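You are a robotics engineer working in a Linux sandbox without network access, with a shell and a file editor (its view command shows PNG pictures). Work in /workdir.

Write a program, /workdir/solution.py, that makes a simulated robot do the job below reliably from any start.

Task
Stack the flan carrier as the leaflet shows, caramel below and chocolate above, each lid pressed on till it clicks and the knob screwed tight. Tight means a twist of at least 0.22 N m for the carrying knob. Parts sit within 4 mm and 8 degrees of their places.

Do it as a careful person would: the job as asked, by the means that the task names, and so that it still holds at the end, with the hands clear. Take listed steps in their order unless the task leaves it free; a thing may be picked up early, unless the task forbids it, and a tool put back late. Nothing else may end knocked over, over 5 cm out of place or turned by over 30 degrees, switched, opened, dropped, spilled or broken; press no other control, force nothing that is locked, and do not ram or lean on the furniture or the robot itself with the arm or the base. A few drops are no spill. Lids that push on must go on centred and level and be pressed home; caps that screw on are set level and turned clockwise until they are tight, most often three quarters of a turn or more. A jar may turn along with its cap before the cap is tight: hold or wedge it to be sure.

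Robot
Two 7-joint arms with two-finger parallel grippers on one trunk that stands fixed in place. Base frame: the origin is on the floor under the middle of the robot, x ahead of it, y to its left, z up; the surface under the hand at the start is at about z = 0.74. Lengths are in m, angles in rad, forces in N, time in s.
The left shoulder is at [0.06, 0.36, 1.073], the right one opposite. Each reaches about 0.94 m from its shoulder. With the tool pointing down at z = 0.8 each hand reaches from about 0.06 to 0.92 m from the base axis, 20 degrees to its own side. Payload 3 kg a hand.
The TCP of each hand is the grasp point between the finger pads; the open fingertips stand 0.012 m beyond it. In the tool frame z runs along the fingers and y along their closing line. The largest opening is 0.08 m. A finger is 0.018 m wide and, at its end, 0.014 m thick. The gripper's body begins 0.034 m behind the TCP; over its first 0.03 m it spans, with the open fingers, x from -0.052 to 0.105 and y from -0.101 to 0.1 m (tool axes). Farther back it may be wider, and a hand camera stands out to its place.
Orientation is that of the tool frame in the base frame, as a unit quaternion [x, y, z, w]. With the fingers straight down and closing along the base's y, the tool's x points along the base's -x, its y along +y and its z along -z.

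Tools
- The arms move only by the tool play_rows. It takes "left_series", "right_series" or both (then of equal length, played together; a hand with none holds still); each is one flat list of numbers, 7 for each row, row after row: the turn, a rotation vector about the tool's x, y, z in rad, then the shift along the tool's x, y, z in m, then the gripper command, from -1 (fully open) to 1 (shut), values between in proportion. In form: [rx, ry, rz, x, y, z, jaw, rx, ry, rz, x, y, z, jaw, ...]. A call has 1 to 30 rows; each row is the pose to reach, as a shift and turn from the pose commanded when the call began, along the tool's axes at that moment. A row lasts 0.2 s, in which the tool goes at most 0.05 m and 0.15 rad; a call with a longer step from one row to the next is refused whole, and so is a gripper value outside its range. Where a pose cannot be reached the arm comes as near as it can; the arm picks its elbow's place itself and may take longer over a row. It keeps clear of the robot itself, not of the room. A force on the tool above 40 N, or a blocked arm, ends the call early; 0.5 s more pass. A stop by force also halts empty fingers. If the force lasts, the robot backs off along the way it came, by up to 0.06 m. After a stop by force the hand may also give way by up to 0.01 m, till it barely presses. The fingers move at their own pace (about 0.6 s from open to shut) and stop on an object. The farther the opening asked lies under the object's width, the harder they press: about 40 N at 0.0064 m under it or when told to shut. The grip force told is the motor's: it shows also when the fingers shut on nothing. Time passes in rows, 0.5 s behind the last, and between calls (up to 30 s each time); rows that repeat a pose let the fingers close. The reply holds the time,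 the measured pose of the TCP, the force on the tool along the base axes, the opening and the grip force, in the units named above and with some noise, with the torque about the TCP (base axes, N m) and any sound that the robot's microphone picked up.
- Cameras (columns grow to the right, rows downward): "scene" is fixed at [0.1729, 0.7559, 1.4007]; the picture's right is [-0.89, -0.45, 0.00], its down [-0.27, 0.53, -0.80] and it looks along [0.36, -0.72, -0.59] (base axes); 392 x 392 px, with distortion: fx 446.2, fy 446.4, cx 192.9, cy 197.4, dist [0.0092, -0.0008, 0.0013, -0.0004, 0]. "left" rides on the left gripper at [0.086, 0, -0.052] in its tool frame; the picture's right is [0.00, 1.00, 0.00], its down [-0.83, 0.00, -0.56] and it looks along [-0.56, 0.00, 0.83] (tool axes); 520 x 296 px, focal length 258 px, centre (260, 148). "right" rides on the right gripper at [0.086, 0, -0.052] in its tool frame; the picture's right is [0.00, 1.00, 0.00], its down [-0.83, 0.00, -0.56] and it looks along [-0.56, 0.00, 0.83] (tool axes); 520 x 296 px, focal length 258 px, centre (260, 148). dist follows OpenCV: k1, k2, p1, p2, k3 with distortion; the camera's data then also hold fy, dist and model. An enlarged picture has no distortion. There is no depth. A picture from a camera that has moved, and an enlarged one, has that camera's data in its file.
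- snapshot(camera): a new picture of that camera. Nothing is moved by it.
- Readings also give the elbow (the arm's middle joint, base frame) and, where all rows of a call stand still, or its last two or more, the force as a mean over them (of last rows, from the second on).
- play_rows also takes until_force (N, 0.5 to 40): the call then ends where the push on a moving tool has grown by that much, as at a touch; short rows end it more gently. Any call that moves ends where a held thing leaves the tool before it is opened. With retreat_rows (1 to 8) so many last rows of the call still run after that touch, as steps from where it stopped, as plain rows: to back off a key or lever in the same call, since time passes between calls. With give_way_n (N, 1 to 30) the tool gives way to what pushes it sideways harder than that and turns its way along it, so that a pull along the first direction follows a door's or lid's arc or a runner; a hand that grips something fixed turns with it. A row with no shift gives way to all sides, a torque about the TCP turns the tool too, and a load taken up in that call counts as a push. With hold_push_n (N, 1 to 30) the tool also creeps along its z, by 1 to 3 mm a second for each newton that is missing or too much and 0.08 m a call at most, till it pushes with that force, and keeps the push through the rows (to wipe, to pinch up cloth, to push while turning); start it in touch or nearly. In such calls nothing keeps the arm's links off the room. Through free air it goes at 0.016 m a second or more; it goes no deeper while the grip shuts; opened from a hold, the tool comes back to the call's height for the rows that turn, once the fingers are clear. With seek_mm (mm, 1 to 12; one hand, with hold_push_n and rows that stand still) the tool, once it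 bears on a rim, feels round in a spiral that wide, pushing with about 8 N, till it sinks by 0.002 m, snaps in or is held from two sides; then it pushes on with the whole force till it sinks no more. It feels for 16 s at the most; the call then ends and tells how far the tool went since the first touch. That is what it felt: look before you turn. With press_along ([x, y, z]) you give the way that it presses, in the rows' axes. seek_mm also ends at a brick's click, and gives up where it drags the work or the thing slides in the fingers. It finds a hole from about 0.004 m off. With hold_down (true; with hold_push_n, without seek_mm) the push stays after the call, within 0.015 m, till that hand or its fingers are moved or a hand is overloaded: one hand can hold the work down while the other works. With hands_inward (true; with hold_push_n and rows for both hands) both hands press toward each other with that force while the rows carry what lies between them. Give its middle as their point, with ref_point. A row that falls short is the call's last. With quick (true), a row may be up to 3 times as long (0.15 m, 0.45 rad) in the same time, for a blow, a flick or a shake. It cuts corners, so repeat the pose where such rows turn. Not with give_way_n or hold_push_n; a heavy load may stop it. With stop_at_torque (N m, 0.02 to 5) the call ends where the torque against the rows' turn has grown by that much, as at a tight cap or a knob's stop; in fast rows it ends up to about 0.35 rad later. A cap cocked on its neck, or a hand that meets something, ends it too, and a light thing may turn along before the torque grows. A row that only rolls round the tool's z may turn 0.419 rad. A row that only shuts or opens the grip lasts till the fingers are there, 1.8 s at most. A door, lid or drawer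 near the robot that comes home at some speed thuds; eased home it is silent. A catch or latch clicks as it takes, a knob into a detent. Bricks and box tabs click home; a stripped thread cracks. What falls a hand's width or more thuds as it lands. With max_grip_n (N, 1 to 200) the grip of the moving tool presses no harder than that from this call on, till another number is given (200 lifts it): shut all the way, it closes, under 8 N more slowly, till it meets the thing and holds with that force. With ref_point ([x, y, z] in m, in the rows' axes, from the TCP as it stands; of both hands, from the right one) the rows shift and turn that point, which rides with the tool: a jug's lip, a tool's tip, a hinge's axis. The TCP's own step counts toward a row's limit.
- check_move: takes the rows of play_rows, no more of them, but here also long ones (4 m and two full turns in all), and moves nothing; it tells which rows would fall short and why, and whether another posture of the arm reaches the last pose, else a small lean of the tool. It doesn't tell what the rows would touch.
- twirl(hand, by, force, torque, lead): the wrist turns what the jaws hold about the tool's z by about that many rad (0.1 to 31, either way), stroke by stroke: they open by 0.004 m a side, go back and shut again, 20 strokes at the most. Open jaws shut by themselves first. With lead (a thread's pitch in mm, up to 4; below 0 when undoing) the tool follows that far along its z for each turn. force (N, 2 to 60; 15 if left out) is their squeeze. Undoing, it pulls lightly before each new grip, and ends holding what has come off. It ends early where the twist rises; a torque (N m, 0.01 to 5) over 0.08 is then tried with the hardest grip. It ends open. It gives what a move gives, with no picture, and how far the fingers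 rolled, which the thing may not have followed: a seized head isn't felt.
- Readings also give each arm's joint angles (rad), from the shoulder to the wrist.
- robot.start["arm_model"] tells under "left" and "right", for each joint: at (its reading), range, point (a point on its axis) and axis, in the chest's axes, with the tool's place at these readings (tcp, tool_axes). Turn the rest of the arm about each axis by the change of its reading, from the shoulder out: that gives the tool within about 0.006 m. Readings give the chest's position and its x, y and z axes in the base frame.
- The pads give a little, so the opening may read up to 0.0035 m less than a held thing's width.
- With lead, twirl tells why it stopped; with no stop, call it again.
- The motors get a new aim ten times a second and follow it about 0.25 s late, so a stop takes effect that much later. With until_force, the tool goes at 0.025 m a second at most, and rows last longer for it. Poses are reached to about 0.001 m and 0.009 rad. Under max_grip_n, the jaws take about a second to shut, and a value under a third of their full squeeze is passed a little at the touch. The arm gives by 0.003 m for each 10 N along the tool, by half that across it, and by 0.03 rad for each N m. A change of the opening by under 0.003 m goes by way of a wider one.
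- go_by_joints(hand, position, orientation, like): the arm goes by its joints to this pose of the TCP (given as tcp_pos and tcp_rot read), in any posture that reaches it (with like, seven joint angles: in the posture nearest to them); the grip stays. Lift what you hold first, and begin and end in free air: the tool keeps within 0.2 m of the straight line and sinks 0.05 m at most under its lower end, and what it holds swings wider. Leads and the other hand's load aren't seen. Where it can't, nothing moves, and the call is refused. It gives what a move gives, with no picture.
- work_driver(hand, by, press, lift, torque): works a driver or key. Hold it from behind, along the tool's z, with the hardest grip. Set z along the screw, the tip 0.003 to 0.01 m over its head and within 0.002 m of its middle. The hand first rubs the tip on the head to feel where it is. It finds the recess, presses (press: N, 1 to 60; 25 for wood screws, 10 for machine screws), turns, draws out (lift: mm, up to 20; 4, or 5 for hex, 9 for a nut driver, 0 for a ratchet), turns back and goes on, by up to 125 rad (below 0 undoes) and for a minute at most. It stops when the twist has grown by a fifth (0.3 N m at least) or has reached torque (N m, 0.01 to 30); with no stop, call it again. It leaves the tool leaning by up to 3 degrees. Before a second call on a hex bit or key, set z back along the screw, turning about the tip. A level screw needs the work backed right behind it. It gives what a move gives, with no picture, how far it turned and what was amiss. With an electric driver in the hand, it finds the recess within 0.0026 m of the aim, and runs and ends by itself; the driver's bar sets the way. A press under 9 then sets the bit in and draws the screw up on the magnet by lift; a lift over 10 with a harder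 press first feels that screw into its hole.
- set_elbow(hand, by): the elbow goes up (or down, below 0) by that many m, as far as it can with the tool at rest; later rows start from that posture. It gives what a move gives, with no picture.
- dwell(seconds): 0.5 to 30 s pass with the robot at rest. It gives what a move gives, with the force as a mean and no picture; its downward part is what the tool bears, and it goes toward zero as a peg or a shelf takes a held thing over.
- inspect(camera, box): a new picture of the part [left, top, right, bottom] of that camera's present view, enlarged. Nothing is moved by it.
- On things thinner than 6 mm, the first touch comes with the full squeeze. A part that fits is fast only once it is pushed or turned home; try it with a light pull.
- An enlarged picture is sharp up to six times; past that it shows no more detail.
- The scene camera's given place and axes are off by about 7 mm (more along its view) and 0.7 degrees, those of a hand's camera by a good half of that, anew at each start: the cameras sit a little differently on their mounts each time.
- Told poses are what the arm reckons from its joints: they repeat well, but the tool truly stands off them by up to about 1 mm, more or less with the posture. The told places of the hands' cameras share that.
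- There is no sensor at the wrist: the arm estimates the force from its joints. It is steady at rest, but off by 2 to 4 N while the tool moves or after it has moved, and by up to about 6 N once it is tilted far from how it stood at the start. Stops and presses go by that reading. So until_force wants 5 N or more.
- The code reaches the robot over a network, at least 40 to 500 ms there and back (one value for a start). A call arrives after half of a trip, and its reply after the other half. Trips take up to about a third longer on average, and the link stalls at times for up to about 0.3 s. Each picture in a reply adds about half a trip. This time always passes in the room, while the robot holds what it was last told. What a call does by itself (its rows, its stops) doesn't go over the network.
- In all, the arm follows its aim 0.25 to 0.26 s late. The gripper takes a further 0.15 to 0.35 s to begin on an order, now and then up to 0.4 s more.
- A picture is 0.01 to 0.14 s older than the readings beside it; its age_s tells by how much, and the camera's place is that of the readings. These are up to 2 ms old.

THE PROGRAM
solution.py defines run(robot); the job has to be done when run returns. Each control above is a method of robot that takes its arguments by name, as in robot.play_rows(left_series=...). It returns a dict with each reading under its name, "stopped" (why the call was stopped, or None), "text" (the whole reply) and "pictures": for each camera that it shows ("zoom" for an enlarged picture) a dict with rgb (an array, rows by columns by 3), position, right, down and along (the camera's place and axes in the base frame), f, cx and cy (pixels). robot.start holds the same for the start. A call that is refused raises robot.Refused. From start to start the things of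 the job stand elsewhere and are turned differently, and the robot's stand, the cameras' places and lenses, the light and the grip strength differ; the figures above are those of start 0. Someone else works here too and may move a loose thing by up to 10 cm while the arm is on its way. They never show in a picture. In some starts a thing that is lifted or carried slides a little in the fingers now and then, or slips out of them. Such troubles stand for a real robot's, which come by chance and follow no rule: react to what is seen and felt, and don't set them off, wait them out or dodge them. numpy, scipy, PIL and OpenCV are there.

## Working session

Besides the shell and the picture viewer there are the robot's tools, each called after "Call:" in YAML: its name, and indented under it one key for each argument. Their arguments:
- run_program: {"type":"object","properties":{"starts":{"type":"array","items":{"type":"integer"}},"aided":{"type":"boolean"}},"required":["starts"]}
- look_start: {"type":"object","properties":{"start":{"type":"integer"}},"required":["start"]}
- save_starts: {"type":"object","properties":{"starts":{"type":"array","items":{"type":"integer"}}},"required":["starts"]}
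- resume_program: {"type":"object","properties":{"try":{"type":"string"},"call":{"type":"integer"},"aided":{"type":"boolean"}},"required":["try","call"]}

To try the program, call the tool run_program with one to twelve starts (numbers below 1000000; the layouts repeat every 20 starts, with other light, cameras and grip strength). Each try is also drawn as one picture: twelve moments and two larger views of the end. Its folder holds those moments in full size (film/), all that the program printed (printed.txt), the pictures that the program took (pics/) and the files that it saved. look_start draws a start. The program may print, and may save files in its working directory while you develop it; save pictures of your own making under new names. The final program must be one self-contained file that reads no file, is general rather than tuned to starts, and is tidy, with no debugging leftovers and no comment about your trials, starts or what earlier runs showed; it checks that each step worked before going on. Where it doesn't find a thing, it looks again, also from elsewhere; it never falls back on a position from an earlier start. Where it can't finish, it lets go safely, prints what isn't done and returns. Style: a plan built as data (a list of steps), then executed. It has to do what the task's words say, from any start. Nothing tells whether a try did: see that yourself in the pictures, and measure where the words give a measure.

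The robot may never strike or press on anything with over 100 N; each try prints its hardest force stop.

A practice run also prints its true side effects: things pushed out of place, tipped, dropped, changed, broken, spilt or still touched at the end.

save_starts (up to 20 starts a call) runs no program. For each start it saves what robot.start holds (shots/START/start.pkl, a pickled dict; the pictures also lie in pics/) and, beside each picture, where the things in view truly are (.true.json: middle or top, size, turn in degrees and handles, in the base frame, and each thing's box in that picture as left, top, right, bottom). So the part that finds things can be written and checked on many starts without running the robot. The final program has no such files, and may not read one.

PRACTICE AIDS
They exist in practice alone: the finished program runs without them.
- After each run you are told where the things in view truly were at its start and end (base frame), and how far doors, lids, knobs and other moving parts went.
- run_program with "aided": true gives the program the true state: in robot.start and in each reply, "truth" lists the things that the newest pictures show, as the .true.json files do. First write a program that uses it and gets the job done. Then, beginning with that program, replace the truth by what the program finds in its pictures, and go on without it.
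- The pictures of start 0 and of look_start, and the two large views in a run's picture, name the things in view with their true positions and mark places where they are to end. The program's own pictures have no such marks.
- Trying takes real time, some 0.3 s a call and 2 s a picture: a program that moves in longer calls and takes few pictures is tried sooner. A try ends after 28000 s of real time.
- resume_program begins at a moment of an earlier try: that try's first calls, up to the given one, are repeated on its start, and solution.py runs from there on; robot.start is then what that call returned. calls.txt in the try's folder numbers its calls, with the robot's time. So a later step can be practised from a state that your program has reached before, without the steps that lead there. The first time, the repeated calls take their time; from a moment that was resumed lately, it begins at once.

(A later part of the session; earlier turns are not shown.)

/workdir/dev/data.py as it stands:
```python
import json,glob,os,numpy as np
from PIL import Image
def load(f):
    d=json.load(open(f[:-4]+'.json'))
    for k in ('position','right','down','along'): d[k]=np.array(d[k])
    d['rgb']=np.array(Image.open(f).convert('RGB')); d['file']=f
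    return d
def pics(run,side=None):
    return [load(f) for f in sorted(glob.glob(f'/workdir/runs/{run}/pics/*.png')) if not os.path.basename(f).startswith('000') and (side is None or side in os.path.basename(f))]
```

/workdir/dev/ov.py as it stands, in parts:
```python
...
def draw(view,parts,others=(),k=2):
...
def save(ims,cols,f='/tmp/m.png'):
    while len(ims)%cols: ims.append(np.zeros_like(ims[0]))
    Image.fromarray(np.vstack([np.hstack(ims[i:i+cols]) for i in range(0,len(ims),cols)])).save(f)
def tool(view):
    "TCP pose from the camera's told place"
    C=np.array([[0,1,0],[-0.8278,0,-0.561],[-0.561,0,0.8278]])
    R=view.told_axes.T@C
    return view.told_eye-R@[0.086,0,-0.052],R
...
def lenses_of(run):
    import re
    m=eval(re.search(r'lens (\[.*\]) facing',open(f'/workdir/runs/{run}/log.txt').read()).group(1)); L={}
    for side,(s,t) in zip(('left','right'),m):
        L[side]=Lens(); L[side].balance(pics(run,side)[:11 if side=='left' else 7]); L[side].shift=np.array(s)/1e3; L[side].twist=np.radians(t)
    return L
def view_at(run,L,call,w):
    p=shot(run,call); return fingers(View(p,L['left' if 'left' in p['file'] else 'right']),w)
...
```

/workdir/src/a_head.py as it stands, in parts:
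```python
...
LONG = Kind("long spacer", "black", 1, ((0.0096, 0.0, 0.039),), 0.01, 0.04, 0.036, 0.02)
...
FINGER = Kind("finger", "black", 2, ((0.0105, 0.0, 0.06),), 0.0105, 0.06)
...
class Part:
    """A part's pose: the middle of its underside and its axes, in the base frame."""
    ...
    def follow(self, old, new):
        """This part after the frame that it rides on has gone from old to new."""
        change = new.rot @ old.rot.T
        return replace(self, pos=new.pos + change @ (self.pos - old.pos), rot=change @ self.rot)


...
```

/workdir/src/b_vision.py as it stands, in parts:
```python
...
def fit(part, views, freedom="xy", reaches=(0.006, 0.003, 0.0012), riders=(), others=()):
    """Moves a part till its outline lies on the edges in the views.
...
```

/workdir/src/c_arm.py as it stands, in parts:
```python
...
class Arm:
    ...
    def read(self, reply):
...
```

Call:
run_program:
  starts: [17,10,14]
  aided: true

```text
start 17: the program ran to its end; ended at 1245 s after 606 calls; force stops 0; side effects: none; picture: runs/023_start17/film.png
truly, at the start (base frame, m): flan carrier base middle [0.64, 0.13, 0.808], turned -90.0 degrees; short spacer middle [0.683, -0.054, 0.75], turned -117.0 degrees; cup rack middle [0.506, 0.419, 0.751], turned -102.0 degrees; caramel flan cup middle [0.457, 0.25, 0.76], turned 119.0 degrees; caramel flan cup middle [0.46, 0.119, 0.76], turned -63.0 degrees; caramel flan cup middle [0.679, 0.287, 0.76], turned 49.0 degrees; long spacer middle [0.533, 0.052, 0.76], turned 108.0 degrees; cup rack middle [0.737, 0.424, 0.751], turned -92.0 degrees; chocolate flan cup middle [0.572, 0.276, 0.76], turned 74.0 degrees; chocolate flan cup middle [0.616, 0.004, 0.76], turned -99.0 degrees; chocolate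 flan cup middle [0.763, 0.203, 0.76], turned -170.0 degrees; thick washer middle [0.412, -0.208, 0.744], turned 18.0 degrees; flan lid middle [0.763, -0.083, 0.751], turned -77.0 degrees; flan lid middle [0.462, 0.01, 0.751], turned -86.0 degrees; flan lid middle [0.77, 0.02, 0.751], turned -88.0 degrees; flan lid middle [0.878, -0.138, 0.751], turned 17.0 degrees
truly, at the end (base frame, m): flan carrier base middle [0.639, 0.13, 0.808], turned -90.0 degrees; short spacer middle [0.639, 0.131, 0.758], turned 43.0 degrees; cup rack middle [0.627, 0.128, 0.779], turned -78.0 degrees; caramel flan cup middle [0.653, 0.175, 0.772], turned -40.0 degrees; long spacer middle [0.639, 0.13, 0.81], turned 147.0 degrees; cup rack middle [0.627, 0.128, 0.841], turned -78.0 degrees; chocolate flan cup middle [0.652, 0.175, 0.834], turned -2.0 degrees; chocolate flan cup middle [0.67, 0.095, 0.834], turned -151.0 degrees; thick washer middle [0.638, 0.13, 0.856], turned 57.0 degrees; flan lid middle [0.671, 0.095, 0.797], turned 14.0 degrees; flan lid middle [0.592, 0.12, 0.797], turned -98.0 degrees; flan lid middle [0.653, 0.175, 0.797], turned -80.0 degrees; flan lid middle [0.67, 0.095, 0.859], turned 118.0 degrees; flan lid middle [0.592, 0.119, 0.859], turned -6.0 degrees; flan lid middle [0.652, 0.175, 0.859], turned -102.0 degrees; carrying knob middle [0.639, 0.13, 0.887], turned -4.0 degrees
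align rack: the rack would not stay in line
align rack: the rack would not stay in line
align rack: the rack would not stay in line
The carrier is stacked and its knob is tight.

start 10: the program ran to its end; ended at 757 s after 365 calls; force stops 0; side effects: none; picture: runs/023_start10/film.png
truly, at the start (base frame, m): flan carrier base middle [0.64, 0.13, 0.808], turned -90.0 degrees; short spacer middle [0.521, -0.223, 0.75], turned 156.0 degrees; cup rack middle [0.489, 0.437, 0.751], turned -3.0 degrees; caramel flan cup middle [0.454, 0.252, 0.76], turned -113.0 degrees; caramel flan cup middle [0.646, -0.003, 0.76], turned 156.0 degrees; caramel flan cup middle [0.667, 0.251, 0.76], turned -88.0 degrees; long spacer middle [0.458, -0.184, 0.76], turned -60.0 degrees; cup rack middle [0.702, 0.392, 0.751], turned -83.0 degrees; chocolate flan cup middle [0.542, 0.292, 0.76], turned -65.0 degrees; chocolate flan cup middle [0.644, -0.102, 0.76], turned -132.0 degrees; chocolate flan cup middle [0.781, 0.247, 0.76], turned 94.0 degrees; thick washer middle [0.469, 0.07, 0.744], turned -161.0 degrees; flan lid middle [0.758, -0.084, 0.751], turned -56.0 degrees; flan lid middle [0.438, -0.041, 0.751], turned 156.0 degrees; flan lid middle [0.874, -0.181, 0.751], turned -83.0 degrees; flan lid middle [0.536, -0.119, 0.751], turned 117.0 degrees
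truly, at the end (base frame, m): flan carrier base middle [0.64, 0.13, 0.808], turned -90.0 degrees; short spacer middle [0.64, 0.129, 0.758], turned -135.0 degrees; cup rack middle [0.489, 0.437, 0.751], turned -3.0 degrees; caramel flan cup middle [0.661, 0.088, 0.772], turned -128.0 degrees; caramel flan cup middle [0.665, 0.172, 0.772], turned -175.0 degrees; caramel flan cup middle [0.59, 0.131, 0.772], turned -6.0 degrees; long spacer middle [0.652, 0.016, 0.76], turned 10.0 degrees; cup rack middle [0.627, 0.13, 0.779], turned -91.0 degrees; chocolate flan cup middle [0.542, 0.292, 0.76], turned -65.0 degrees; chocolate flan cup middle [0.644, -0.102, 0.76], turned -132.0 degrees; chocolate flan cup middle [0.781, 0.247, 0.76], turned 94.0 degrees; thick washer middle [0.469, 0.07, 0.744], turned -161.0 degrees; flan lid middle [0.665, 0.172, 0.797], turned -107.0 degrees; flan lid middle [0.661, 0.088, 0.797], turned -59.0 degrees; flan lid middle [0.59, 0.131, 0.797], turned 7.0 degrees; flan lid middle [0.536, -0.119, 0.751], turned 117.0 degrees
press yellow lid: the yellow lid slid in the fingers
thread long spacer: the long spacer slid in the fingers
thread long spacer: the long spacer slid in the fingers
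thread long spacer: the long spacer slid in the fingers
thread long spacer: the long spacer slid in the fingers
thread long spacer: the long spacer slid in the fingers
thread long spacer: the long spacer slid in the fingers
Stopped: the long spacer slid in the fingers
Not done: thread long spacer, thread rack, seat chocolate cup, seat chocolate cup, seat chocolate cup, press red lid, press red lid, press red lid, thread washer, align rack, screw knob, tighten knob

start 14: the program ran to its end; ended at 320 s after 118 calls; force stops 12, the hardest at 46 N; side effects: fl base is still touched; picture: runs/023_start14/film.png
truly, at the start (base frame, m): flan carrier base middle [0.64, 0.23, 0.808], turned -90.0 degrees; short spacer middle [0.589, -0.142, 0.75], turned -69.0 degrees; cup rack middle [0.526, 0.52, 0.751], turned -66.0 degrees; caramel flan cup middle [0.514, 0.245, 0.76], turned 178.0 degrees; caramel flan cup middle [0.821, -0.076, 0.76], turned 37.0 degrees; caramel flan cup middle [0.679, 0.36, 0.76], turned -91.0 degrees; long spacer middle [0.54, 0.022, 0.76], turned -173.0 degrees; cup rack middle [0.85, 0.563, 0.751], turned -15.0 degrees; chocolate flan cup middle [0.438, 0.328, 0.76], turned 153.0 degrees; chocolate flan cup middle [0.768, 0.258, 0.76], turned 38.0 degrees; chocolate flan cup middle [0.558, 0.354, 0.76], turned -3.0 degrees; thick washer middle [0.494, -0.123, 0.744], turned -118.0 degrees; flan lid middle [0.738, 0.068, 0.751], turned -152.0 degrees; flan lid middle [0.436, 0.193, 0.751], turned 3.0 degrees; flan lid middle [0.575, -0.061, 0.751], turned -32.0 degrees; flan lid middle [0.45, -0.043, 0.751], turned 84.0 degrees
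truly, at the end (base frame, m): flan carrier base middle [0.518, 0.561, 1.06], turned -79.0 degrees; short spacer middle [0.518, 0.561, 1.01], turned 16.0 degrees; cup rack middle [0.526, 0.52, 0.751], turned -66.0 degrees; caramel flan cup middle [0.514, 0.245, 0.76], turned 178.0 degrees; caramel flan cup middle [0.821, -0.076, 0.76], turned 37.0 degrees; caramel flan cup middle [0.679, 0.36, 0.76], turned -91.0 degrees; long spacer middle [0.54, 0.022, 0.76], turned -173.0 degrees; cup rack middle [0.85, 0.563, 0.751], turned -15.0 degrees; chocolate flan cup middle [0.438, 0.328, 0.76], turned 153.0 degrees; chocolate flan cup middle [0.768, 0.258, 0.76], turned 38.0 degrees; chocolate flan cup middle [0.558, 0.354, 0.76], turned -3.0 degrees; thick washer middle [0.494, -0.123, 0.744], turned -118.0 degrees; flan lid middle [0.738, 0.068, 0.751], turned -152.0 degrees; flan lid middle [0.436, 0.193, 0.751], turned 3.0 degrees; flan lid middle [0.575, -0.061, 0.751], turned -32.0 degrees; flan lid middle [0.45, -0.043, 0.751], turned 84.0 degrees
thread short spacer: the short spacer slipped out of the fingers
thread short spacer: the right hand did not get where it was sent
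thread short spacer: the right hand did not get where it was sent
thread short spacer: the right hand did not get where it was sent
thread short spacer: the right hand did not get where it was sent
thread short spacer: row 1 steps farther than a row can; nothing moved
Stopped: row 1 steps farther than a row can; nothing moved
Not done: thread short spacer, thread rack, seat caramel cup, seat caramel cup, seat caramel cup, press yellow lid, press yellow lid, press yellow lid, align rack, thread long spacer, thread rack, seat chocolate cup, seat chocolate cup, seat chocolate cup, press red lid, press red lid, press red lid, thread washer, align rack, screw knob, tighten knob
```

```bash
cd /workdir && grep -v "seen " runs/023_start14/log.txt | cut -c1-260 | head -60
```

```text
[42 73 111] lens [([-0.8, -1.0, -1.7], [0.13, -0.07, -0.59]), ([0.6, -2.4, -1.7], [0.04, 0.09, 0.22])] facing 179.9 cloud 6653
[42 73 111] base base@0.6401,0.2294 s0.76 T(0.1,-0.6,0.0)
[42 73 111] loose short spacer@0.588,-0.143:1.1 long spacer@0.540,0.021:6.1 rack@0.537,0.524:0.8 caramel cup@0.821,-0.077:7.2 caramel cup@0.514,0.244:5.2 caramel cup@0.679,0.360:3.2 chocolate cup@0.439,0.327:3.7 chocolate cup@0.768,0.257:3.4 chocolate cup@0.55
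[42 73 111] == thread short spacer None
[42 73 111] grip left short spacer@0.5880,-0.1428 s1.12 T(-1.0,-0.8,0.0) yaw -89 tilt 0 room 0.009
[44 105 130] hover short spacer@0.5891,-0.1423 s0.77 T(0.1,-0.3,0.0) d(1.1,0.5,0.0)
[47 113 137] level short spacer@0.5889,-0.1421 s0.96 T(-0.1,-0.1,0.0) d(-0.2,0.2,0.0)
[52 118 143] held short spacer@0.5892,-0.1421 s1.00 T(0.2,-0.1,0.0) d(0.3,0.1,0.0) [0.2, -0.9, 17.2] 0.0183
[54 124 149] load short spacer@0.6388,0.2291,0.9028 s0.91 T(-0.2,-0.9,-0.2) d(0.0,-0.0,0.0) was 1.00 0.0183
[54 124 149] base base@0.6402,0.2297 s0.78 T(0.2,-0.3,0.0) d(0.1,0.3,0.0)
[58 133 161]    ! left [0.641, 0.2305, 0.8613] ['heard: thud']
[58 133 161] TROUBLE the short spacer slipped out of the fingers
[58 133 161] == thread short spacer None
[61 141 172]    new short spacer@0.8853,-0.5405 s0.43
[61 141 172]    new red lid@0.6776,-0.2428 s0.50
[61 141 173] grip right short spacer@0.8853,-0.5405 s0.43 yaw 8 tilt -24 room -0.024
[62 147 180]    ! right [0.8881, -0.544, 0.9398] ['stopped in row 20 (right hand): the force on the tool passed its limit at 40 N (the readings are from after the stop); the commanded pose is now the measured on']
[62 147 180] fell short [-0.133, 0.948, -0.161, 1.094, 0.37, 0.703, -0.572]
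[64 155 193]    ! right [0.8868, -0.5405, 0.9366] ['stopped in row 15 (right hand): the force on the tool passed its limit at 40 N (the readings are from after the stop); the commanded pose is now the measured on']
[64 155 193] TROUBLE the right hand did not get where it was sent
[64 155 193] == thread short spacer None
[64 155 193] grip right short spacer@0.8853,-0.5405 s0.43 yaw 8 tilt -24 room -0.024
[65 158 197]    ! right [0.8886, -0.5434, 0.9253] ['stopped in row 9 (right hand): the force on the tool passed its limit at 40 N (the readings are from after the stop); the commanded pose is now the measured one']
[65 158 197] fell short [-0.152, 0.962, -0.126, 1.107, 0.354, 0.665, -0.569]
[67 166 208]    ! right [0.8845, -0.5416, 0.9176] ['stopped in row 16 (right hand): the force on the tool passed its limit at 40 N (the readings are from after the stop); the commanded pose is now the measured on']
[67 166 208] TROUBLE the right hand did not get where it was sent
[67 166 208] == thread short spacer None
[67 166 208] grip right short spacer@0.8853,-0.5405 s0.43 yaw 8 tilt -24 room -0.024
[68 169 211]    ! right [0.8858, -0.5407, 0.918] ['stopped in row 9 (right hand): the force on the tool passed its limit at 40 N (the readings are from after the stop); the commanded pose is now the measured one']
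[68 169 211] fell short [-0.194, 0.977, -0.065, 1.077, 0.304, 0.716, -0.55]
[70 177 221]    ! right [0.8882, -0.5434, 0.907] ['stopped in row 17 (right hand): the force on the tool passed its limit at 40 N (the readings are from after the stop); the commanded pose is now the measured on']
[70 177 221] TROUBLE the right hand did not get where it was sent
[70 177 221] == thread short spacer None
[70 177 221] grip right short spacer@0.8853,-0.5405 s0.43 yaw 8 tilt -24 room -0.024
[71 180 225]    ! right [0.8864, -0.5425, 0.892] ['stopped in row 11 (right hand): the force on the tool passed its limit at 40 N (the readings are from after the stop); the commanded pose is now the measured on']
[71 180 225] fell short [-0.211, 1.011, -0.031, 1.093, 0.264, 0.644, -0.531]
[74 189 237] hover short spacer@0.8705,-0.5451 s0.00 d(-14.8,-4.6,0.0)
[76 194 244]    new short spacer@0.8852,-0.5279 s0.54
[76 194 244]    new short spacer@0.8896,-0.6452 s0.61
[76 194 244] grip right short spacer@0.8852,-0.5279 s0.54 yaw 168 tilt 30 room -0.024
[79 204 258]    ! right [0.8867, -0.5292, 0.8915] ['stopped in row 4 (right hand): the force on the tool passed its limit at 40 N (the readings are from after the stop); the commanded pose is now the measured one']
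[79 204 258] fell short [-0.426, 0.984, 0.3, 1.248, -0.431, 0.414, -2.915]
[84 220 279] hover short spacer@0.8852,-0.5279 s0.00 d(0.0,0.0,0.0)
[87 229 291]    new short spacer@0.8939,-0.5284 s0.49
[87 229 291] grip right short spacer@0.8939,-0.5284 s0.49 yaw 9 tilt -30 room -0.024
[89 234 298] hover short spacer@0.8929,-0.5339 s0.36 d(-0.9,-5.4,0.0)
[91 238 306]    new short spacer@0.8953,-0.5291 s0.51
[91 238 306] grip right short spacer@0.8953,-0.5291 s0.51 yaw 9 tilt -30 room -0.024
[92 243 312]    ! right [0.8942, -0.5291, 0.8884] ['stopped in row 15 (right hand): the force on the tool passed its limit at 40 N (the readings are from after the stop); the commanded pose is now the measured on']
[93 243 313] hover short spacer@0.8951,-0.5351 s0.37 d(-0.2,-6.0,0.0)
[95 247 321]    new short spacer@0.8975,-0.5304 s0.46
[95 247 321] grip right short spacer@0.8975,-0.5304 s0.46 yaw 168 tilt 30 room -0.027
[98 258 337]    ! right [0.899, -0.5315, 0.8961] ['stopped in row 3 (right hand): the force on the tool passed its limit at 46 N (the readings are from after the stop); the commanded pose is now the measured one']
[98 258 337] fell short [-0.417, 1.028, 0.311, 1.162, -0.428, 0.452, -2.936]
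[104 275 361] hover short spacer@0.8975,-0.5304 s0.00 d(0.0,0.0,0.0)
[107 284 373]    new short spacer@0.9075,-0.5320 s0.52
[107 284 373] grip right short spacer@0.9075,-0.5320 s0.52 yaw 169 tilt 30 room -0.031
[109 293 384]    ! right [0.9094, -0.5313, 0.9016] ['stopped in row 7 (right hand): the force on the tool passed its limit at 40 N (the readings are from after the stop); the commanded pose is now the measured one']
[109 293 384] fell short [-0.394, 1.059, 0.298, 1.087, -0.379, 0.48, -2.965]
[114 310 407]    ! right [0.9088, -0.5317, 0.8946] ['stopped in row 4 (right hand): the force on the tool passed its limit at 40 N (the readings are from after the stop); the commanded pose is now the measured one']
```

View /workdir/runs/023_start14/film.png

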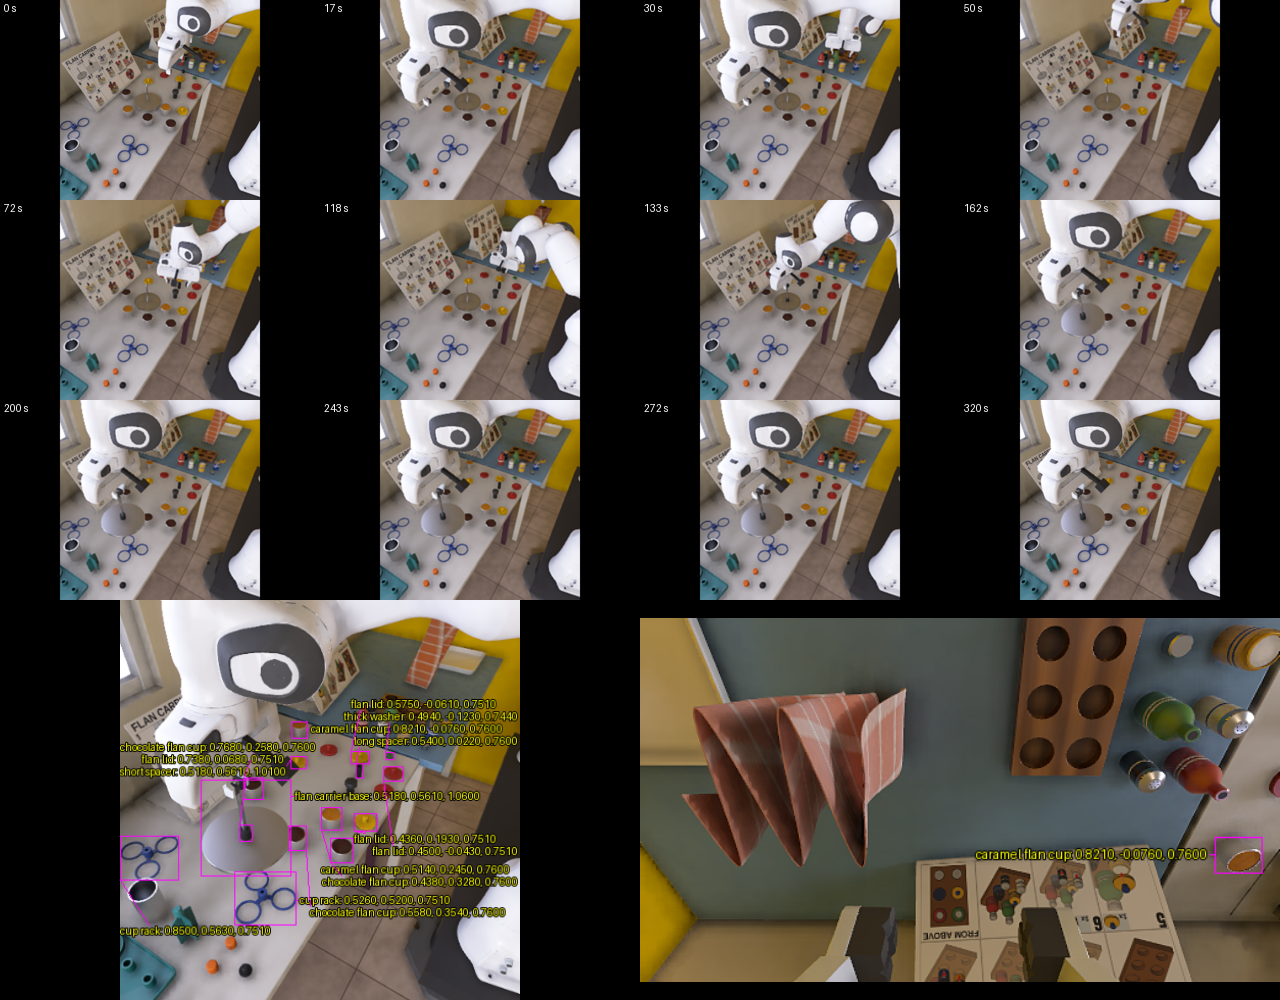

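```bash
cd /workdir && grep -v "seen " runs/023_start10/log.txt | cut -c1-220 | sed -n '1,3p;4,200p' | grep -n "==\|TROUBLE\|!\|load\|held\|down\|off" | tail -75
```

```text
4:[42 71 110] == thread short spacer None
9:[52 121 144] held short spacer@0.5208,-0.2220 s1.00 T(-0.2,1.0,0.0) d(0.7,-0.6,0.0) [-2.2, 1.5, 18.3] 0.0188
10:[54 126 151] load short spacer@0.6400,0.1308,0.9024 s0.91 T(1.0,0.8,-0.6) d(0.0,0.0,0.0) was 1.00 0.0188
15:[64 144 169] == thread rack None
20:[75 165 189] held rack@0.7116,0.3947 s0.68 y6.5 T(-1.3,0.5,0.0)y-84.0 d(-0.5,1.5,0.0) dy-0.1 [0.0, 0.8, 19.6] 0.0213
21:[77 170 197] load rack@0.6400,0.1307,0.9023 s0.69 y-0.4 T(-2.0,0.7,1.3)y-90.0tilt1 d(-0.4,-0.0,0.0) dy-0.3 was 0.68 0.0213
26:[85 185 215] == seat caramel cup 0
32:[92 198 229] held caramel cup@0.6437,-0.0013 s0.89 T(-2.3,1.7,0.0) d(-0.2,0.6,0.0) [0.1, 0.8, 36.8] 0.0529
33:[94 203 236] load caramel cup@0.6634,0.1744,0.8374 s0.84 T(-1.6,0.4,0.4) d(1.1,0.4,0.0) was 0.89 0.0529
37:[100 216 252] == seat caramel cup 1
42:[109 234 269] held caramel cup@0.6647,0.2532 s0.95 T(-1.3,2.2,0.0) d(-1.2,0.6,0.0) [2.1, 0.4, 37.0] 0.0529
43:[111 240 276] load caramel cup@0.5926,0.1310,0.8368 s0.85 T(-2.4,2.0,-0.2) d(0.5,0.3,0.0) was 0.95 0.0529
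47:[118 253 293] == seat caramel cup 2
52:[127 269 310] held caramel cup@0.4512,0.2534 s0.84 T(-1.8,0.4,0.0) d(-0.4,1.2,0.0) [-0.2, 0.7, 37.0] 0.0532
53:[129 274 319] load caramel cup@0.6634,0.0905,0.8381 s0.80 T(-2.6,1.5,1.1)tilt1 d(-0.9,0.5,0.0) was 0.84 0.0529
57:[137 290 348] == press yellow lid 0
62:[148 312 370] held yellow lid@0.7577,-0.0817 s0.96 T(-0.3,1.3,0.0) d(0.6,0.8,0.0) [-0.9, 1.6, 23.3] 0.0146
63:[154 328 389] down yellow lid@0.5381,0.0186 s20.00
68:[164 348 410] held yellow lid@0.5341,0.0205 s0.89 T(-1.9,0.5,0.0) d(-0.5,1.5,0.0) [0.3, 0.7, 23.1] 0.0146
69:[166 352 416] load yellow lid@0.6611,0.1715,0.8414 s0.67 T(-1.9,0.5,1.4) d(-0.6,-0.5,0.0) was 0.89 0.0146
72:[168 358 424]    ! left [0.6615, 0.1711, 0.8098] ['heard: snap']
75:[173 365 437] == press yellow lid 1
83:[189 400 472] held yellow lid@0.8727,-0.1794 s0.88 T(-0.3,0.6,0.0) d(-0.6,1.9,0.0) [8.3, 1.7, 25.4] 0.0146
84:[195 416 491] down yellow lid@0.7560,-0.1932 s20.00
89:[203 430 505] held yellow lid@0.7567,-0.1914 s0.98 T(-0.3,0.6,0.0) d(0.2,1.8,0.0) [-0.4, 1.7, 23.5] 0.0143
90:[205 435 512] load yellow lid@0.5923,0.1297,0.8406 s0.71 T(1.3,0.7,-0.4) d(0.6,0.1,0.0) was 0.98 0.0143
93:[208 442 524]    ! right [0.5925, 0.128, 0.8079] ['heard: snap']
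96:[211 446 532] == press yellow lid 2
105:[222 465 552] held yellow lid@0.4551,-0.1114 s0.82 T(0.1,0.6,0.0) d(-1.1,1.0,0.0) [1.6, 1.3, 22.7] 0.0146
106:[224 470 559] load yellow lid@0.6582,0.0900,0.8401 s0.46 T(-3.8,2.0,5.1)tilt1 d(-3.0,1.8,0.0) was 0.82 0.0146
108:[230 485 588] down yellow lid@0.5389,0.0184 s20.00
109:[230 485 588] TROUBLE the yellow lid slid in the fingers
110:[230 485 588] == press yellow lid 2
115:[239 502 614] held yellow lid@0.5376,0.0188 s1.00 T(0.6,0.8,0.0) d(-0.1,0.3,0.0) [1.3, 1.5, 23.0] 0.0146
116:[242 509 629] load yellow lid@0.6621,0.0896,0.8404 s0.89 T(0.1,1.6,0.4) d(-0.7,0.4,0.0) was 1.00 0.0143
119:[247 520 654]    ! right [0.666, 0.0857, 0.8077] ['heard: snap']
122:[250 524 666] == align rack None
124:[253 534 679] off 7.0
126:[260 547 704] off 2.9
128:[267 560 724] off 1.5
129:[267 560 724] == thread long spacer None
132:[270 567 733]    ! right [0.5218, -0.5606, 1.117] ['right hand out of reach, approached as far as the arm can: row 1']
136:[277 580 752] held long spacer@0.4590,-0.1807 s1.00 T(1.0,1.3,0.0)tilt1 d(0.3,1.9,0.0) [-0.2, 1.5, 35.9] 0.0188
137:[279 585 764] load long spacer@0.6343,0.1288,0.9018 s0.52 T(-2.7,-1.2,-0.2) d(-3.9,-2.3,0.0) was 1.00 0.0188
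139:[285 600 794] down long spacer@0.6513,0.0162 s20.00
140:[285 600 794] TROUBLE the long spacer slid in the fingers
141:[285 600 794] == thread long spacer None
146:[294 614 812] held long spacer@0.6514,0.0176 s1.00 T(1.4,1.6,0.0) d(-0.7,1.3,0.0) [1.0, 1.3, 36.1] 0.019
147:[296 617 818] load long spacer@0.6329,0.1279,0.9016 s0.58 T(-2.1,-1.1,-0.4)tilt1 d(-3.8,-2.1,0.0) was 1.00 0.019
148:[302 632 849] down long spacer@0.6509,0.0166 s20.00
149:[302 632 849] TROUBLE the long spacer slid in the fingers
150:[302 632 849] == thread long spacer None
155:[311 645 872] held long spacer@0.6519,0.0175 s1.00 T(0.9,0.5,0.0) d(-0.5,0.1,0.0) [1.7, 1.2, 36.2] 0.019
156:[313 649 880] load long spacer@0.6329,0.1284,0.9020 s0.58 T(-3.1,-1.6,0.0) d(-3.7,-2.0,0.0) was 1.00 0.019
157:[319 664 907] down long spacer@0.6512,0.0167 s20.00
158:[319 664 907] TROUBLE the long spacer slid in the fingers
159:[319 664 907] == thread long spacer None
164:[328 677 927] held long spacer@0.6520,0.0182 s1.00 T(1.0,1.2,0.0) d(-0.4,0.7,0.0) [0.5, 1.2, 35.9] 0.0193
165:[330 681 936] load long spacer@0.6344,0.1278,0.9026 s0.53 T(-2.6,-1.2,-0.4) d(-3.8,-2.0,0.0) was 1.00 0.0193
166:[336 696 970] down long spacer@0.6508,0.0164 s20.00
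167:[336 696 970] TROUBLE the long spacer slid in the fingers
168:[336 696 970] == thread long spacer None
173:[342 705 987] held long spacer@0.6509,0.0181 s1.00 T(0.9,1.1,0.0)tilt1 d(-1.1,1.3,0.0) [-0.2, 1.5, 36.7] 0.0193
174:[344 709 996] load long spacer@0.6329,0.1286,0.9013 s0.58 T(-2.1,-1.4,0.3) d(-3.8,-1.9,0.0) was 1.00 0.0193
175:[350 724 1027] down long spacer@0.6513,0.0156 s20.00
176:[350 724 1027] TROUBLE the long spacer slid in the fingers
177:[350 724 1027] == thread long spacer None
182:[356 734 1042] held long spacer@0.6512,0.0170 s1.00 T(1.2,1.0,0.0) d(-1.1,0.8,0.0) [0.4, 1.4, 35.5] 0.0193
183:[358 737 1049] load long spacer@0.6328,0.1266,0.9026 s0.59 T(-3.2,-1.4,-0.4) d(-4.0,-2.3,0.0) was 1.00 0.0193
184:[364 752 1084] down long spacer@0.6510,0.0162 s20.00
185:[364 752 1084] TROUBLE the long spacer slid in the fingers
```

```bash
cd /workdir && grep -v "seen " runs/023_start17/log.txt | cut -c1-220 | grep  "== align\|TROUBLE\|!\|off\|lower\|twi\|end\|elbow\|fell\|down"; grep -A22 "== align" runs/023_start17/log.txt | head -40 | cut -c1-200
```

```text
[153 287 362] down yellow lid@0.5675,-0.1854 s20.00
[175 331 412]    ! left [0.6604, 0.1726, 0.8077] ['heard: snap']
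[195 366 458]    ! right [0.5884, 0.1291, 0.8079] ['heard: snap']
[215 405 506]    ! left [0.6644, 0.0878, 0.8075] ['heard: snap']
[218 409 514] == align rack None
[220 411 518] off -2.0
[227 422 529] off -2.2
[235 434 542] off -2.4
[242 446 554] off -2.4
[247 455 566] TROUBLE the rack would not stay in line
[247 455 566] == align rack None
[249 457 570] off -2.6
[259 471 589] off -2.7
[266 483 609] off -2.4
[276 497 630] off -2.4
[281 506 643] TROUBLE the rack would not stay in line
[281 506 643] == align rack None
[283 508 646] off -2.3
[292 521 665] off -2.3
[299 532 682] off -2.1
[307 544 699] off -2.1
[313 554 713] TROUBLE the rack would not stay in line
[313 554 713] == align rack None
[315 556 717] off -2.1
[323 569 736] off -1.8
[378 666 928] down chocolate cup@0.5291,-0.1676 s20.00
[441 789 1212] down red lid@0.5669,-0.1857 s20.00
[458 822 1297]    ! left [0.6674, 0.1698, 0.8693] ['heard: snap']
[476 857 1397]    ! right [0.588, 0.1302, 0.8683] ['heard: snap']
[494 889 1473] down red lid@0.7470,-0.1226 s20.00
[510 916 1548]    ! right [0.6524, 0.0848, 0.8689] ['heard: snap']
[533 952 1633] == align rack None
[536 961 1646] lower rack@0.6381,0.1291,0.7680 s0.80 y9.8 T(-0.7,-1.0,1.0)y-80.0 d(0.0,0.0,0.0) dy8.6
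[536 961 1646] off 22.4
[546 978 1684] lower rack@0.6390,0.1282,0.7680 s0.61 y11.2 T(0.3,-2.3,0.0)y-78.0 d(0.0,0.0,0.0) dy1.4
[546 978 1684] off 2.7
[554 992 1704] lower rack@0.6392,0.1285,0.7680 s0.60 y13.3 T(0.5,-2.0,0.0)y-78.0 d(0.0,0.0,0.0) dy2.1
[554 992 1704] off 2.1
[564 1007 1739] lower rack@0.6392,0.1284,0.7680 s0.61 y13.7 T(0.5,-2.1,0.0)y-78.0 d(0.0,0.0,0.0) dy0.4
[564 1007 1739] off 0.7
[582 1106 1973]    ! right [0.6385, 0.1309, 0.9133] ['fingers rolled: 17.279', 'strokes: 7']
[582 1106 1973] twirl 17.279 None [0.6385, 0.1309, 0.9133]
[583 1171 2134]    ! right [0.6388, 0.1308, 0.9103] ['fingers rolled: 15.708', 'strokes: 6']
[583 1171 2134] twirl 32.987 None [0.6388, 0.1308, 0.9103]
[584 1210 2213]    ! right [0.6387, 0.1306, 0.9089] ['fingers rolled: 4.992', 'strokes: 4', 'stopped: the twist at the wrist rose to the torque asked for']
[584 1210 2213] twirl 37.979 the twist at the wrist rose to the torque asked for [0.6387, 0.1306, 0.9089]
[602 1236 2265] twists [0.26, 0.26, 0.26, 0.41, 0.39, 0.22, 0.25, 0.29] -0.08 [0.6393, 0.1307, 0.9081] 0.0364
[605 1239 2270] lower rack@0.6378,0.1290,0.7680 s0.61 y12.7 T(-0.9,-1.5,0.0)y-78.0 d(0.0,0.0,0.0) dy-1.0
[606 1245 2274] end [13.7, 12.7] real 2274s cpu 67s
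[218 409 514] == align rack None
[220 411 518] tier 0 rack@0.6391,0.1300,0.7680 s0.87 y1.8 T(0.1,-0.5,0.0)y-88.0 d(-0.4,1.0,0.0) dy-0.1 base@0.6393,0.1288 s0.61 T(0.3,-1.2,0.0) d(-0.2,-0.2,0.0)
[220 411 518] off -2.0
[227 422 529] tier 0 rack@0.6389,0.1296,0.7680 s0.89 y2.0 T(-0.1,-1.0,0.0)y-87.0 d(-0.4,0.8,0.0) dy122.8 base@0.6393,0.1287 s0.64 T(0.3,-1.3,0.0) d(0.0,-0.1,0.0)
[227 422 529] off -2.2
[235 434 542] tier 0 rack@0.6384,0.1297,0.7680 s0.86 y2.2 T(-0.5,-0.9,0.0)y-87.0 d(-0.9,1.1,0.0) dy3.3 base@0.6390,0.1291 s0.66 T(-0.0,-0.9,0.0) d(-0.4,0.4,0.0)
[235 434 542] off -2.4
[242 446 554] tier 0 rack@0.6389,0.1297,0.7680 s0.87 y2.2 T(-0.1,-0.9,0.0)y-87.0 d(-0.0,0.6,0.0) dy3.2 base@0.6390,0.1289 s0.62 T(-0.0,-1.1,0.0) d(0.0,-0.1,0.0)
[242 446 554] off -2.4
[247 455 566] TROUBLE the rack would not stay in line
[247 455 566] == align rack None
[249 457 570] tier 0 rack@0.6389,0.1296,0.7680 s0.90 y2.4 T(-0.1,-1.0,0.0)y-87.0 d(-0.1,0.7,0.0) dy3.1 base@0.6393,0.1288 s0.69 T(0.3,-1.2,0.0) d(0.4,-0.1,0.0)
[249 457 570] off -2.6
[259 471 589] tier 0 rack@0.6386,0.1296,0.7680 s0.92 y2.5 T(-0.3,-1.1,0.0)y-87.0 d(-0.7,0.7,0.0) dy3.6 base@0.6389,0.1292 s0.63 T(-0.1,-0.8,0.0) d(-0.4,0.4,0.0)
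[259 471 589] off -2.7
[266 483 609] tier 0 rack@0.6387,0.1299,0.7680 s0.89 y2.2 T(-0.3,-0.8,0.0)y-87.0 d(-0.2,0.6,0.0) dy123.4 base@0.6389,0.1295 s0.64 T(-0.1,-0.5,0.0) d(-0.0,0.2,0.0)
[266 483 609] off -2.4
[276 497 630] tier 0 rack@0.6387,0.1298,0.7680 s0.88 y2.2 T(-0.2,-0.7,0.0)y-88.0 d(-0.1,0.3,0.0) dy3.5 base@0.6390,0.1292 s0.58 T(0.0,-0.8,0.0) d(0.2,-0.3,0.0)
[276 497 630] off -2.4
[281 506 643] TROUBLE the rack would not stay in line
[281 506 643] == align rack None
[283 508 646] tier 0 rack@0.6386,0.1300,0.7680 s0.88 y2.1 T(-0.4,-0.4,0.0)y-88.0 d(-0.4,0.8,0.0) dy3.2 base@0.6389,0.1295 s0.61 T(-0.1,-0.5,0.0) d(-0.2,0.3,0.0)
[283 508 646] off -2.3
[292 521 665] tier 0 rack@0.6388,0.1297,0.7680 s0.90 y2.1 T(-0.2,-0.7,0.0)y-88.0 d(-0.1,0.2,0.0) dy3.2 base@0.6389,0.1292 s0.62 T(-0.1,-0.8,0.0) d(0.0,-0.2,0.0)
[292 521 665] off -2.3
[299 532 682] tier 0 rack@0.6384,0.1300,0.7680 s0.89 y2.0 T(-0.6,-0.4,0.0)y-88.0 d(-0.5,0.8,0.0) dy3.1 base@0.6386,0.1294 s0.68 T(-0.4,-0.6,0.0) d(-0.2,0.1,0.0)
[299 532 682] off -2.1
[307 544 699] tier 0 rack@0.6384,0.1296,0.7680 s0.90 y1.9 T(-0.6,-0.8,0.0)y-88.0 d(-0.2,0.2,0.0) dy3.1 base@0.6387,0.1292 s0.60 T(-0.3,-0.8,0.0) d(0.1,-0.1,0.0)
[307 544 699] off -2.1
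[313 554 713] TROUBLE the rack would not stay in line
[313 554 713] == align rack None
[315 556 717] tier 0 rack@0.6387,0.1296,0.7680 s0.88 y1.9 T(-0.3,-0.9,0.0)y-88.0 d(-0.0,0.3,0.0) dy3.2 base@0.6392,0.1290 s0.62 T(0.2,-1.0,0.0) d(0.4,-0.2,0.0)
[315 556 717] off -2.1
[323 569 736] tier 0 rack@0.6386,0.1299,0.7680 s0.92 y1.6 T(-0.3,-0.5,0.0)y-88.0 d(-0.5,0.9,0.0) dy2.7 base@0.6388,0.1291 s0.62 T(-0.2,-0.9,0.0) d(-0.4,0.1,0.0)
[323 569 736] off -1.8
[323 569 736] == thread long spacer None
[323 569 737] grip left long spacer@0.5328,0.0501 s8.95 T(-0.2,-1.9,0.0) yaw -48 tilt 0 room 0.003
[325 572 741] hover long spacer@0.5331,0.0505 s1.00 T(0.1,-1.5,0.0) d(0.3,0.4,0.0)
[325 572 741]    new long spacer@0.5331,0.0505 s0.99 T(0.1,-1.5,0.0)
[325 572 741]    seen long spacer@0.5331,0.0505 s1.00 T(0.1,-1.5,0.0) cover 0.99
```

```bash
cd /workdir && cat dev/ov.py dev/show.py dev/show2.py; ls runs/023_start10/pics | sed -n '1,6p'; ls runs/023_start10/pics | tail -32 | head -12; sed -n 275,285p runs/023_start10/calls.txt | cut -c1-150
```

```text
import sys; sys.path.insert(0,'/workdir/dev')
from data import *
import glob as _g
for f in sorted(_g.glob('/workdir/src/[a-d]*.py')): exec(open(f).read())
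def log(*a): pass
def pic(run,n):
    return load(_g.glob(f'/workdir/runs/{run}/pics/{n:03d}_*.png')[0])
def draw(view,parts,others=(),k=2):
    im=cv2.resize((view.rgb*170).clip(0,255).astype(np.uint8),None,fx=k,fy=k,interpolation=cv2.INTER_CUBIC)
    for p in parts:
        _,px,n=outline(p,view,[*parts,*others])
        if not len(px): continue
        off,good=find_edges(view,p.kind.colour,px,n,max(0.0012*view.scale(p.middle),2))
        for q,o,g in zip(px,off,good):
            ok=g and abs(o)<2*max(0.0003*view.scale(p.middle),0.5)
            cv2.circle(im,tuple(np.int32((q+0.5)*k*16-8)),12,(0,255,0) if ok else (255,0,255),-1,cv2.LINE_AA,4)
    return im[::-1,::-1]
def save(ims,cols,f='/tmp/m.png'):
    while len(ims)%cols: ims.append(np.zeros_like(ims[0]))
    Image.fromarray(np.vstack([np.hstack(ims[i:i+cols]) for i in range(0,len(ims),cols)])).save(f)
def tool(view):
    "TCP pose from the camera's told place"
    C=np.array([[0,1,0],[-0.8278,0,-0.561],[-0.561,0,0.8278]])
    R=view.told_axes.T@C
    return view.told_eye-R@[0.086,0,-0.052],R
def fingers(view,w):
    p,R=tool(view); view.fingers=[Part(FINGER,p+R@[0,y*(w/2+0.007),0.013],R@DOWN) for y in (-1,1)]
    return view
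def shot(run,call):
    calls=[int(l.split()[0]) for l in open(f'/workdir/runs/{run}/calls.txt') if 'snapshot' in l]
    files=sorted(f for f in _g.glob(f'/workdir/runs/{run}/pics/*.png') if not f.split('/')[-1].startswith('000'))
    files.sort(key=lambda f:int(f.split('/')[-1].split('_')[0]))
    return load(files[max(i for i,c in enumerate(calls) if c<=call)])
def lenses_of(run):
    import re
    m=eval(re.search(r'lens (\[.*\]) facing',open(f'/workdir/runs/{run}/log.txt').read()).group(1)); L={}
    for side,(s,t) in zip(('left','right'),m):
        L[side]=Lens(); L[side].balance(pics(run,side)[:11 if side=='left' else 7]); L[side].shift=np.array(s)/1e3; L[side].twist=np.radians(t)
    return L
def view_at(run,L,call,w):
    p=shot(run,call); return fingers(View(p,L['left' if 'left' in p['file'] else 'right']),w)
exec(open('/workdir/src/e_job.py').read().split('class Job')[0])
def stack_with(n,pos,yaws):
    return Stack(Part(BASE,np.array([*pos,0.74])),tuple(math.pi+rad(y) for y in yaws),tuple([s for s in PLAN if s.action not in('align','tighten')][:n]))
import sys; sys.path.insert(0,'/workdir/dev')
exec(open('/workdir/dev/ov.py').read())
run=sys.argv[1]; cols=int(sys.argv[2]); ims=[]
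for c in sys.argv[3:]:
    p=shot(run,int(c)); im=np.ascontiguousarray(np.array(p['rgb'])[::-1,::-1,:3]); cv2.putText(im,c,(5,20),0,0.7,(255,0,0),2); ims.append(im)
save(ims,cols)
import sys; sys.path.insert(0,'/workdir/dev')
exec(open('/workdir/dev/ov.py').read())
cols=int(sys.argv[1]); ims=[]
for rc in sys.argv[2:]:
    run,c=rc.split(':'); p=shot(run,int(c)); im=np.ascontiguousarray(np.array(p['rgb'])[::-1,::-1,:3]); cv2.putText(im,rc,(5,20),0,0.6,(255,0,0),2); ims.append(im)
save(ims,cols)
000_left.json
000_left.png
000_right.json
000_right.png
000_scene.json
000_scene.png
355_right.json
355_right.png
362_right.json
362_right.png
364_right.json
364_right.png
369_right.json
369_right.png
371_right.json
371_right.png
373_right.json
373_right.png
275 579.0 s play_rows
276 580.5 s play_rows
277 580.7 s snapshot
278 585.1 s play_rows
279 585.3 s snapshot
280 588.5 s play_rows
281 588.8 s snapshot
282 594.1 s play_rows
283 596.7 s play_rows
284 598.6 s play_rows
285 600.4 s play_rows
```

```bash
cd /workdir && cat > /tmp/a.py <<'E'
exec(open('/workdir/dev/ov.py').read())
run='023_start10'; L=lenses_of(run)
v0=view_at(run,L,277,0.0188); v1=view_at(run,L,279,0.0188)
p=fit(Part(LONG,np.array([.459,-.1807,.74])),[v0],reaches=(0.003,0.0012)); print(p.pos,p.score)
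a,b=tool(v0),tool(v1)
q=p.follow(Part(FINGER,*a),Part(FINGER,*b)); print(q.pos)
for r in ((0.0012,),(0.002,0.0012),(0.005,0.002,0.0012)):
    s=fit(q,[v1],reaches=r); print(r,(s.pos-q.pos)*1e3,s.score)
ims=[draw(v0,[p],k=3),draw(v1,[q],k=3),draw(v1,[s],k=3)]
save([im[150:750,450:1100] for im in ims],3)
E
python /tmp/a.py
```

```text
[ 0.45890876 -0.18071168  0.74      ] 1.0
[0.6380771  0.13106289 0.90180523]
(0.0012,) [ 0.04646785 -0.16899553  0.        ] 0.75
(0.002, 0.0012) [-0.72669195 -0.27248593  0.        ] 0.6410256410256411
(0.005, 0.002, 0.0012) [-3.93568877 -2.341782    0.        ] 0.5714285714285714
```

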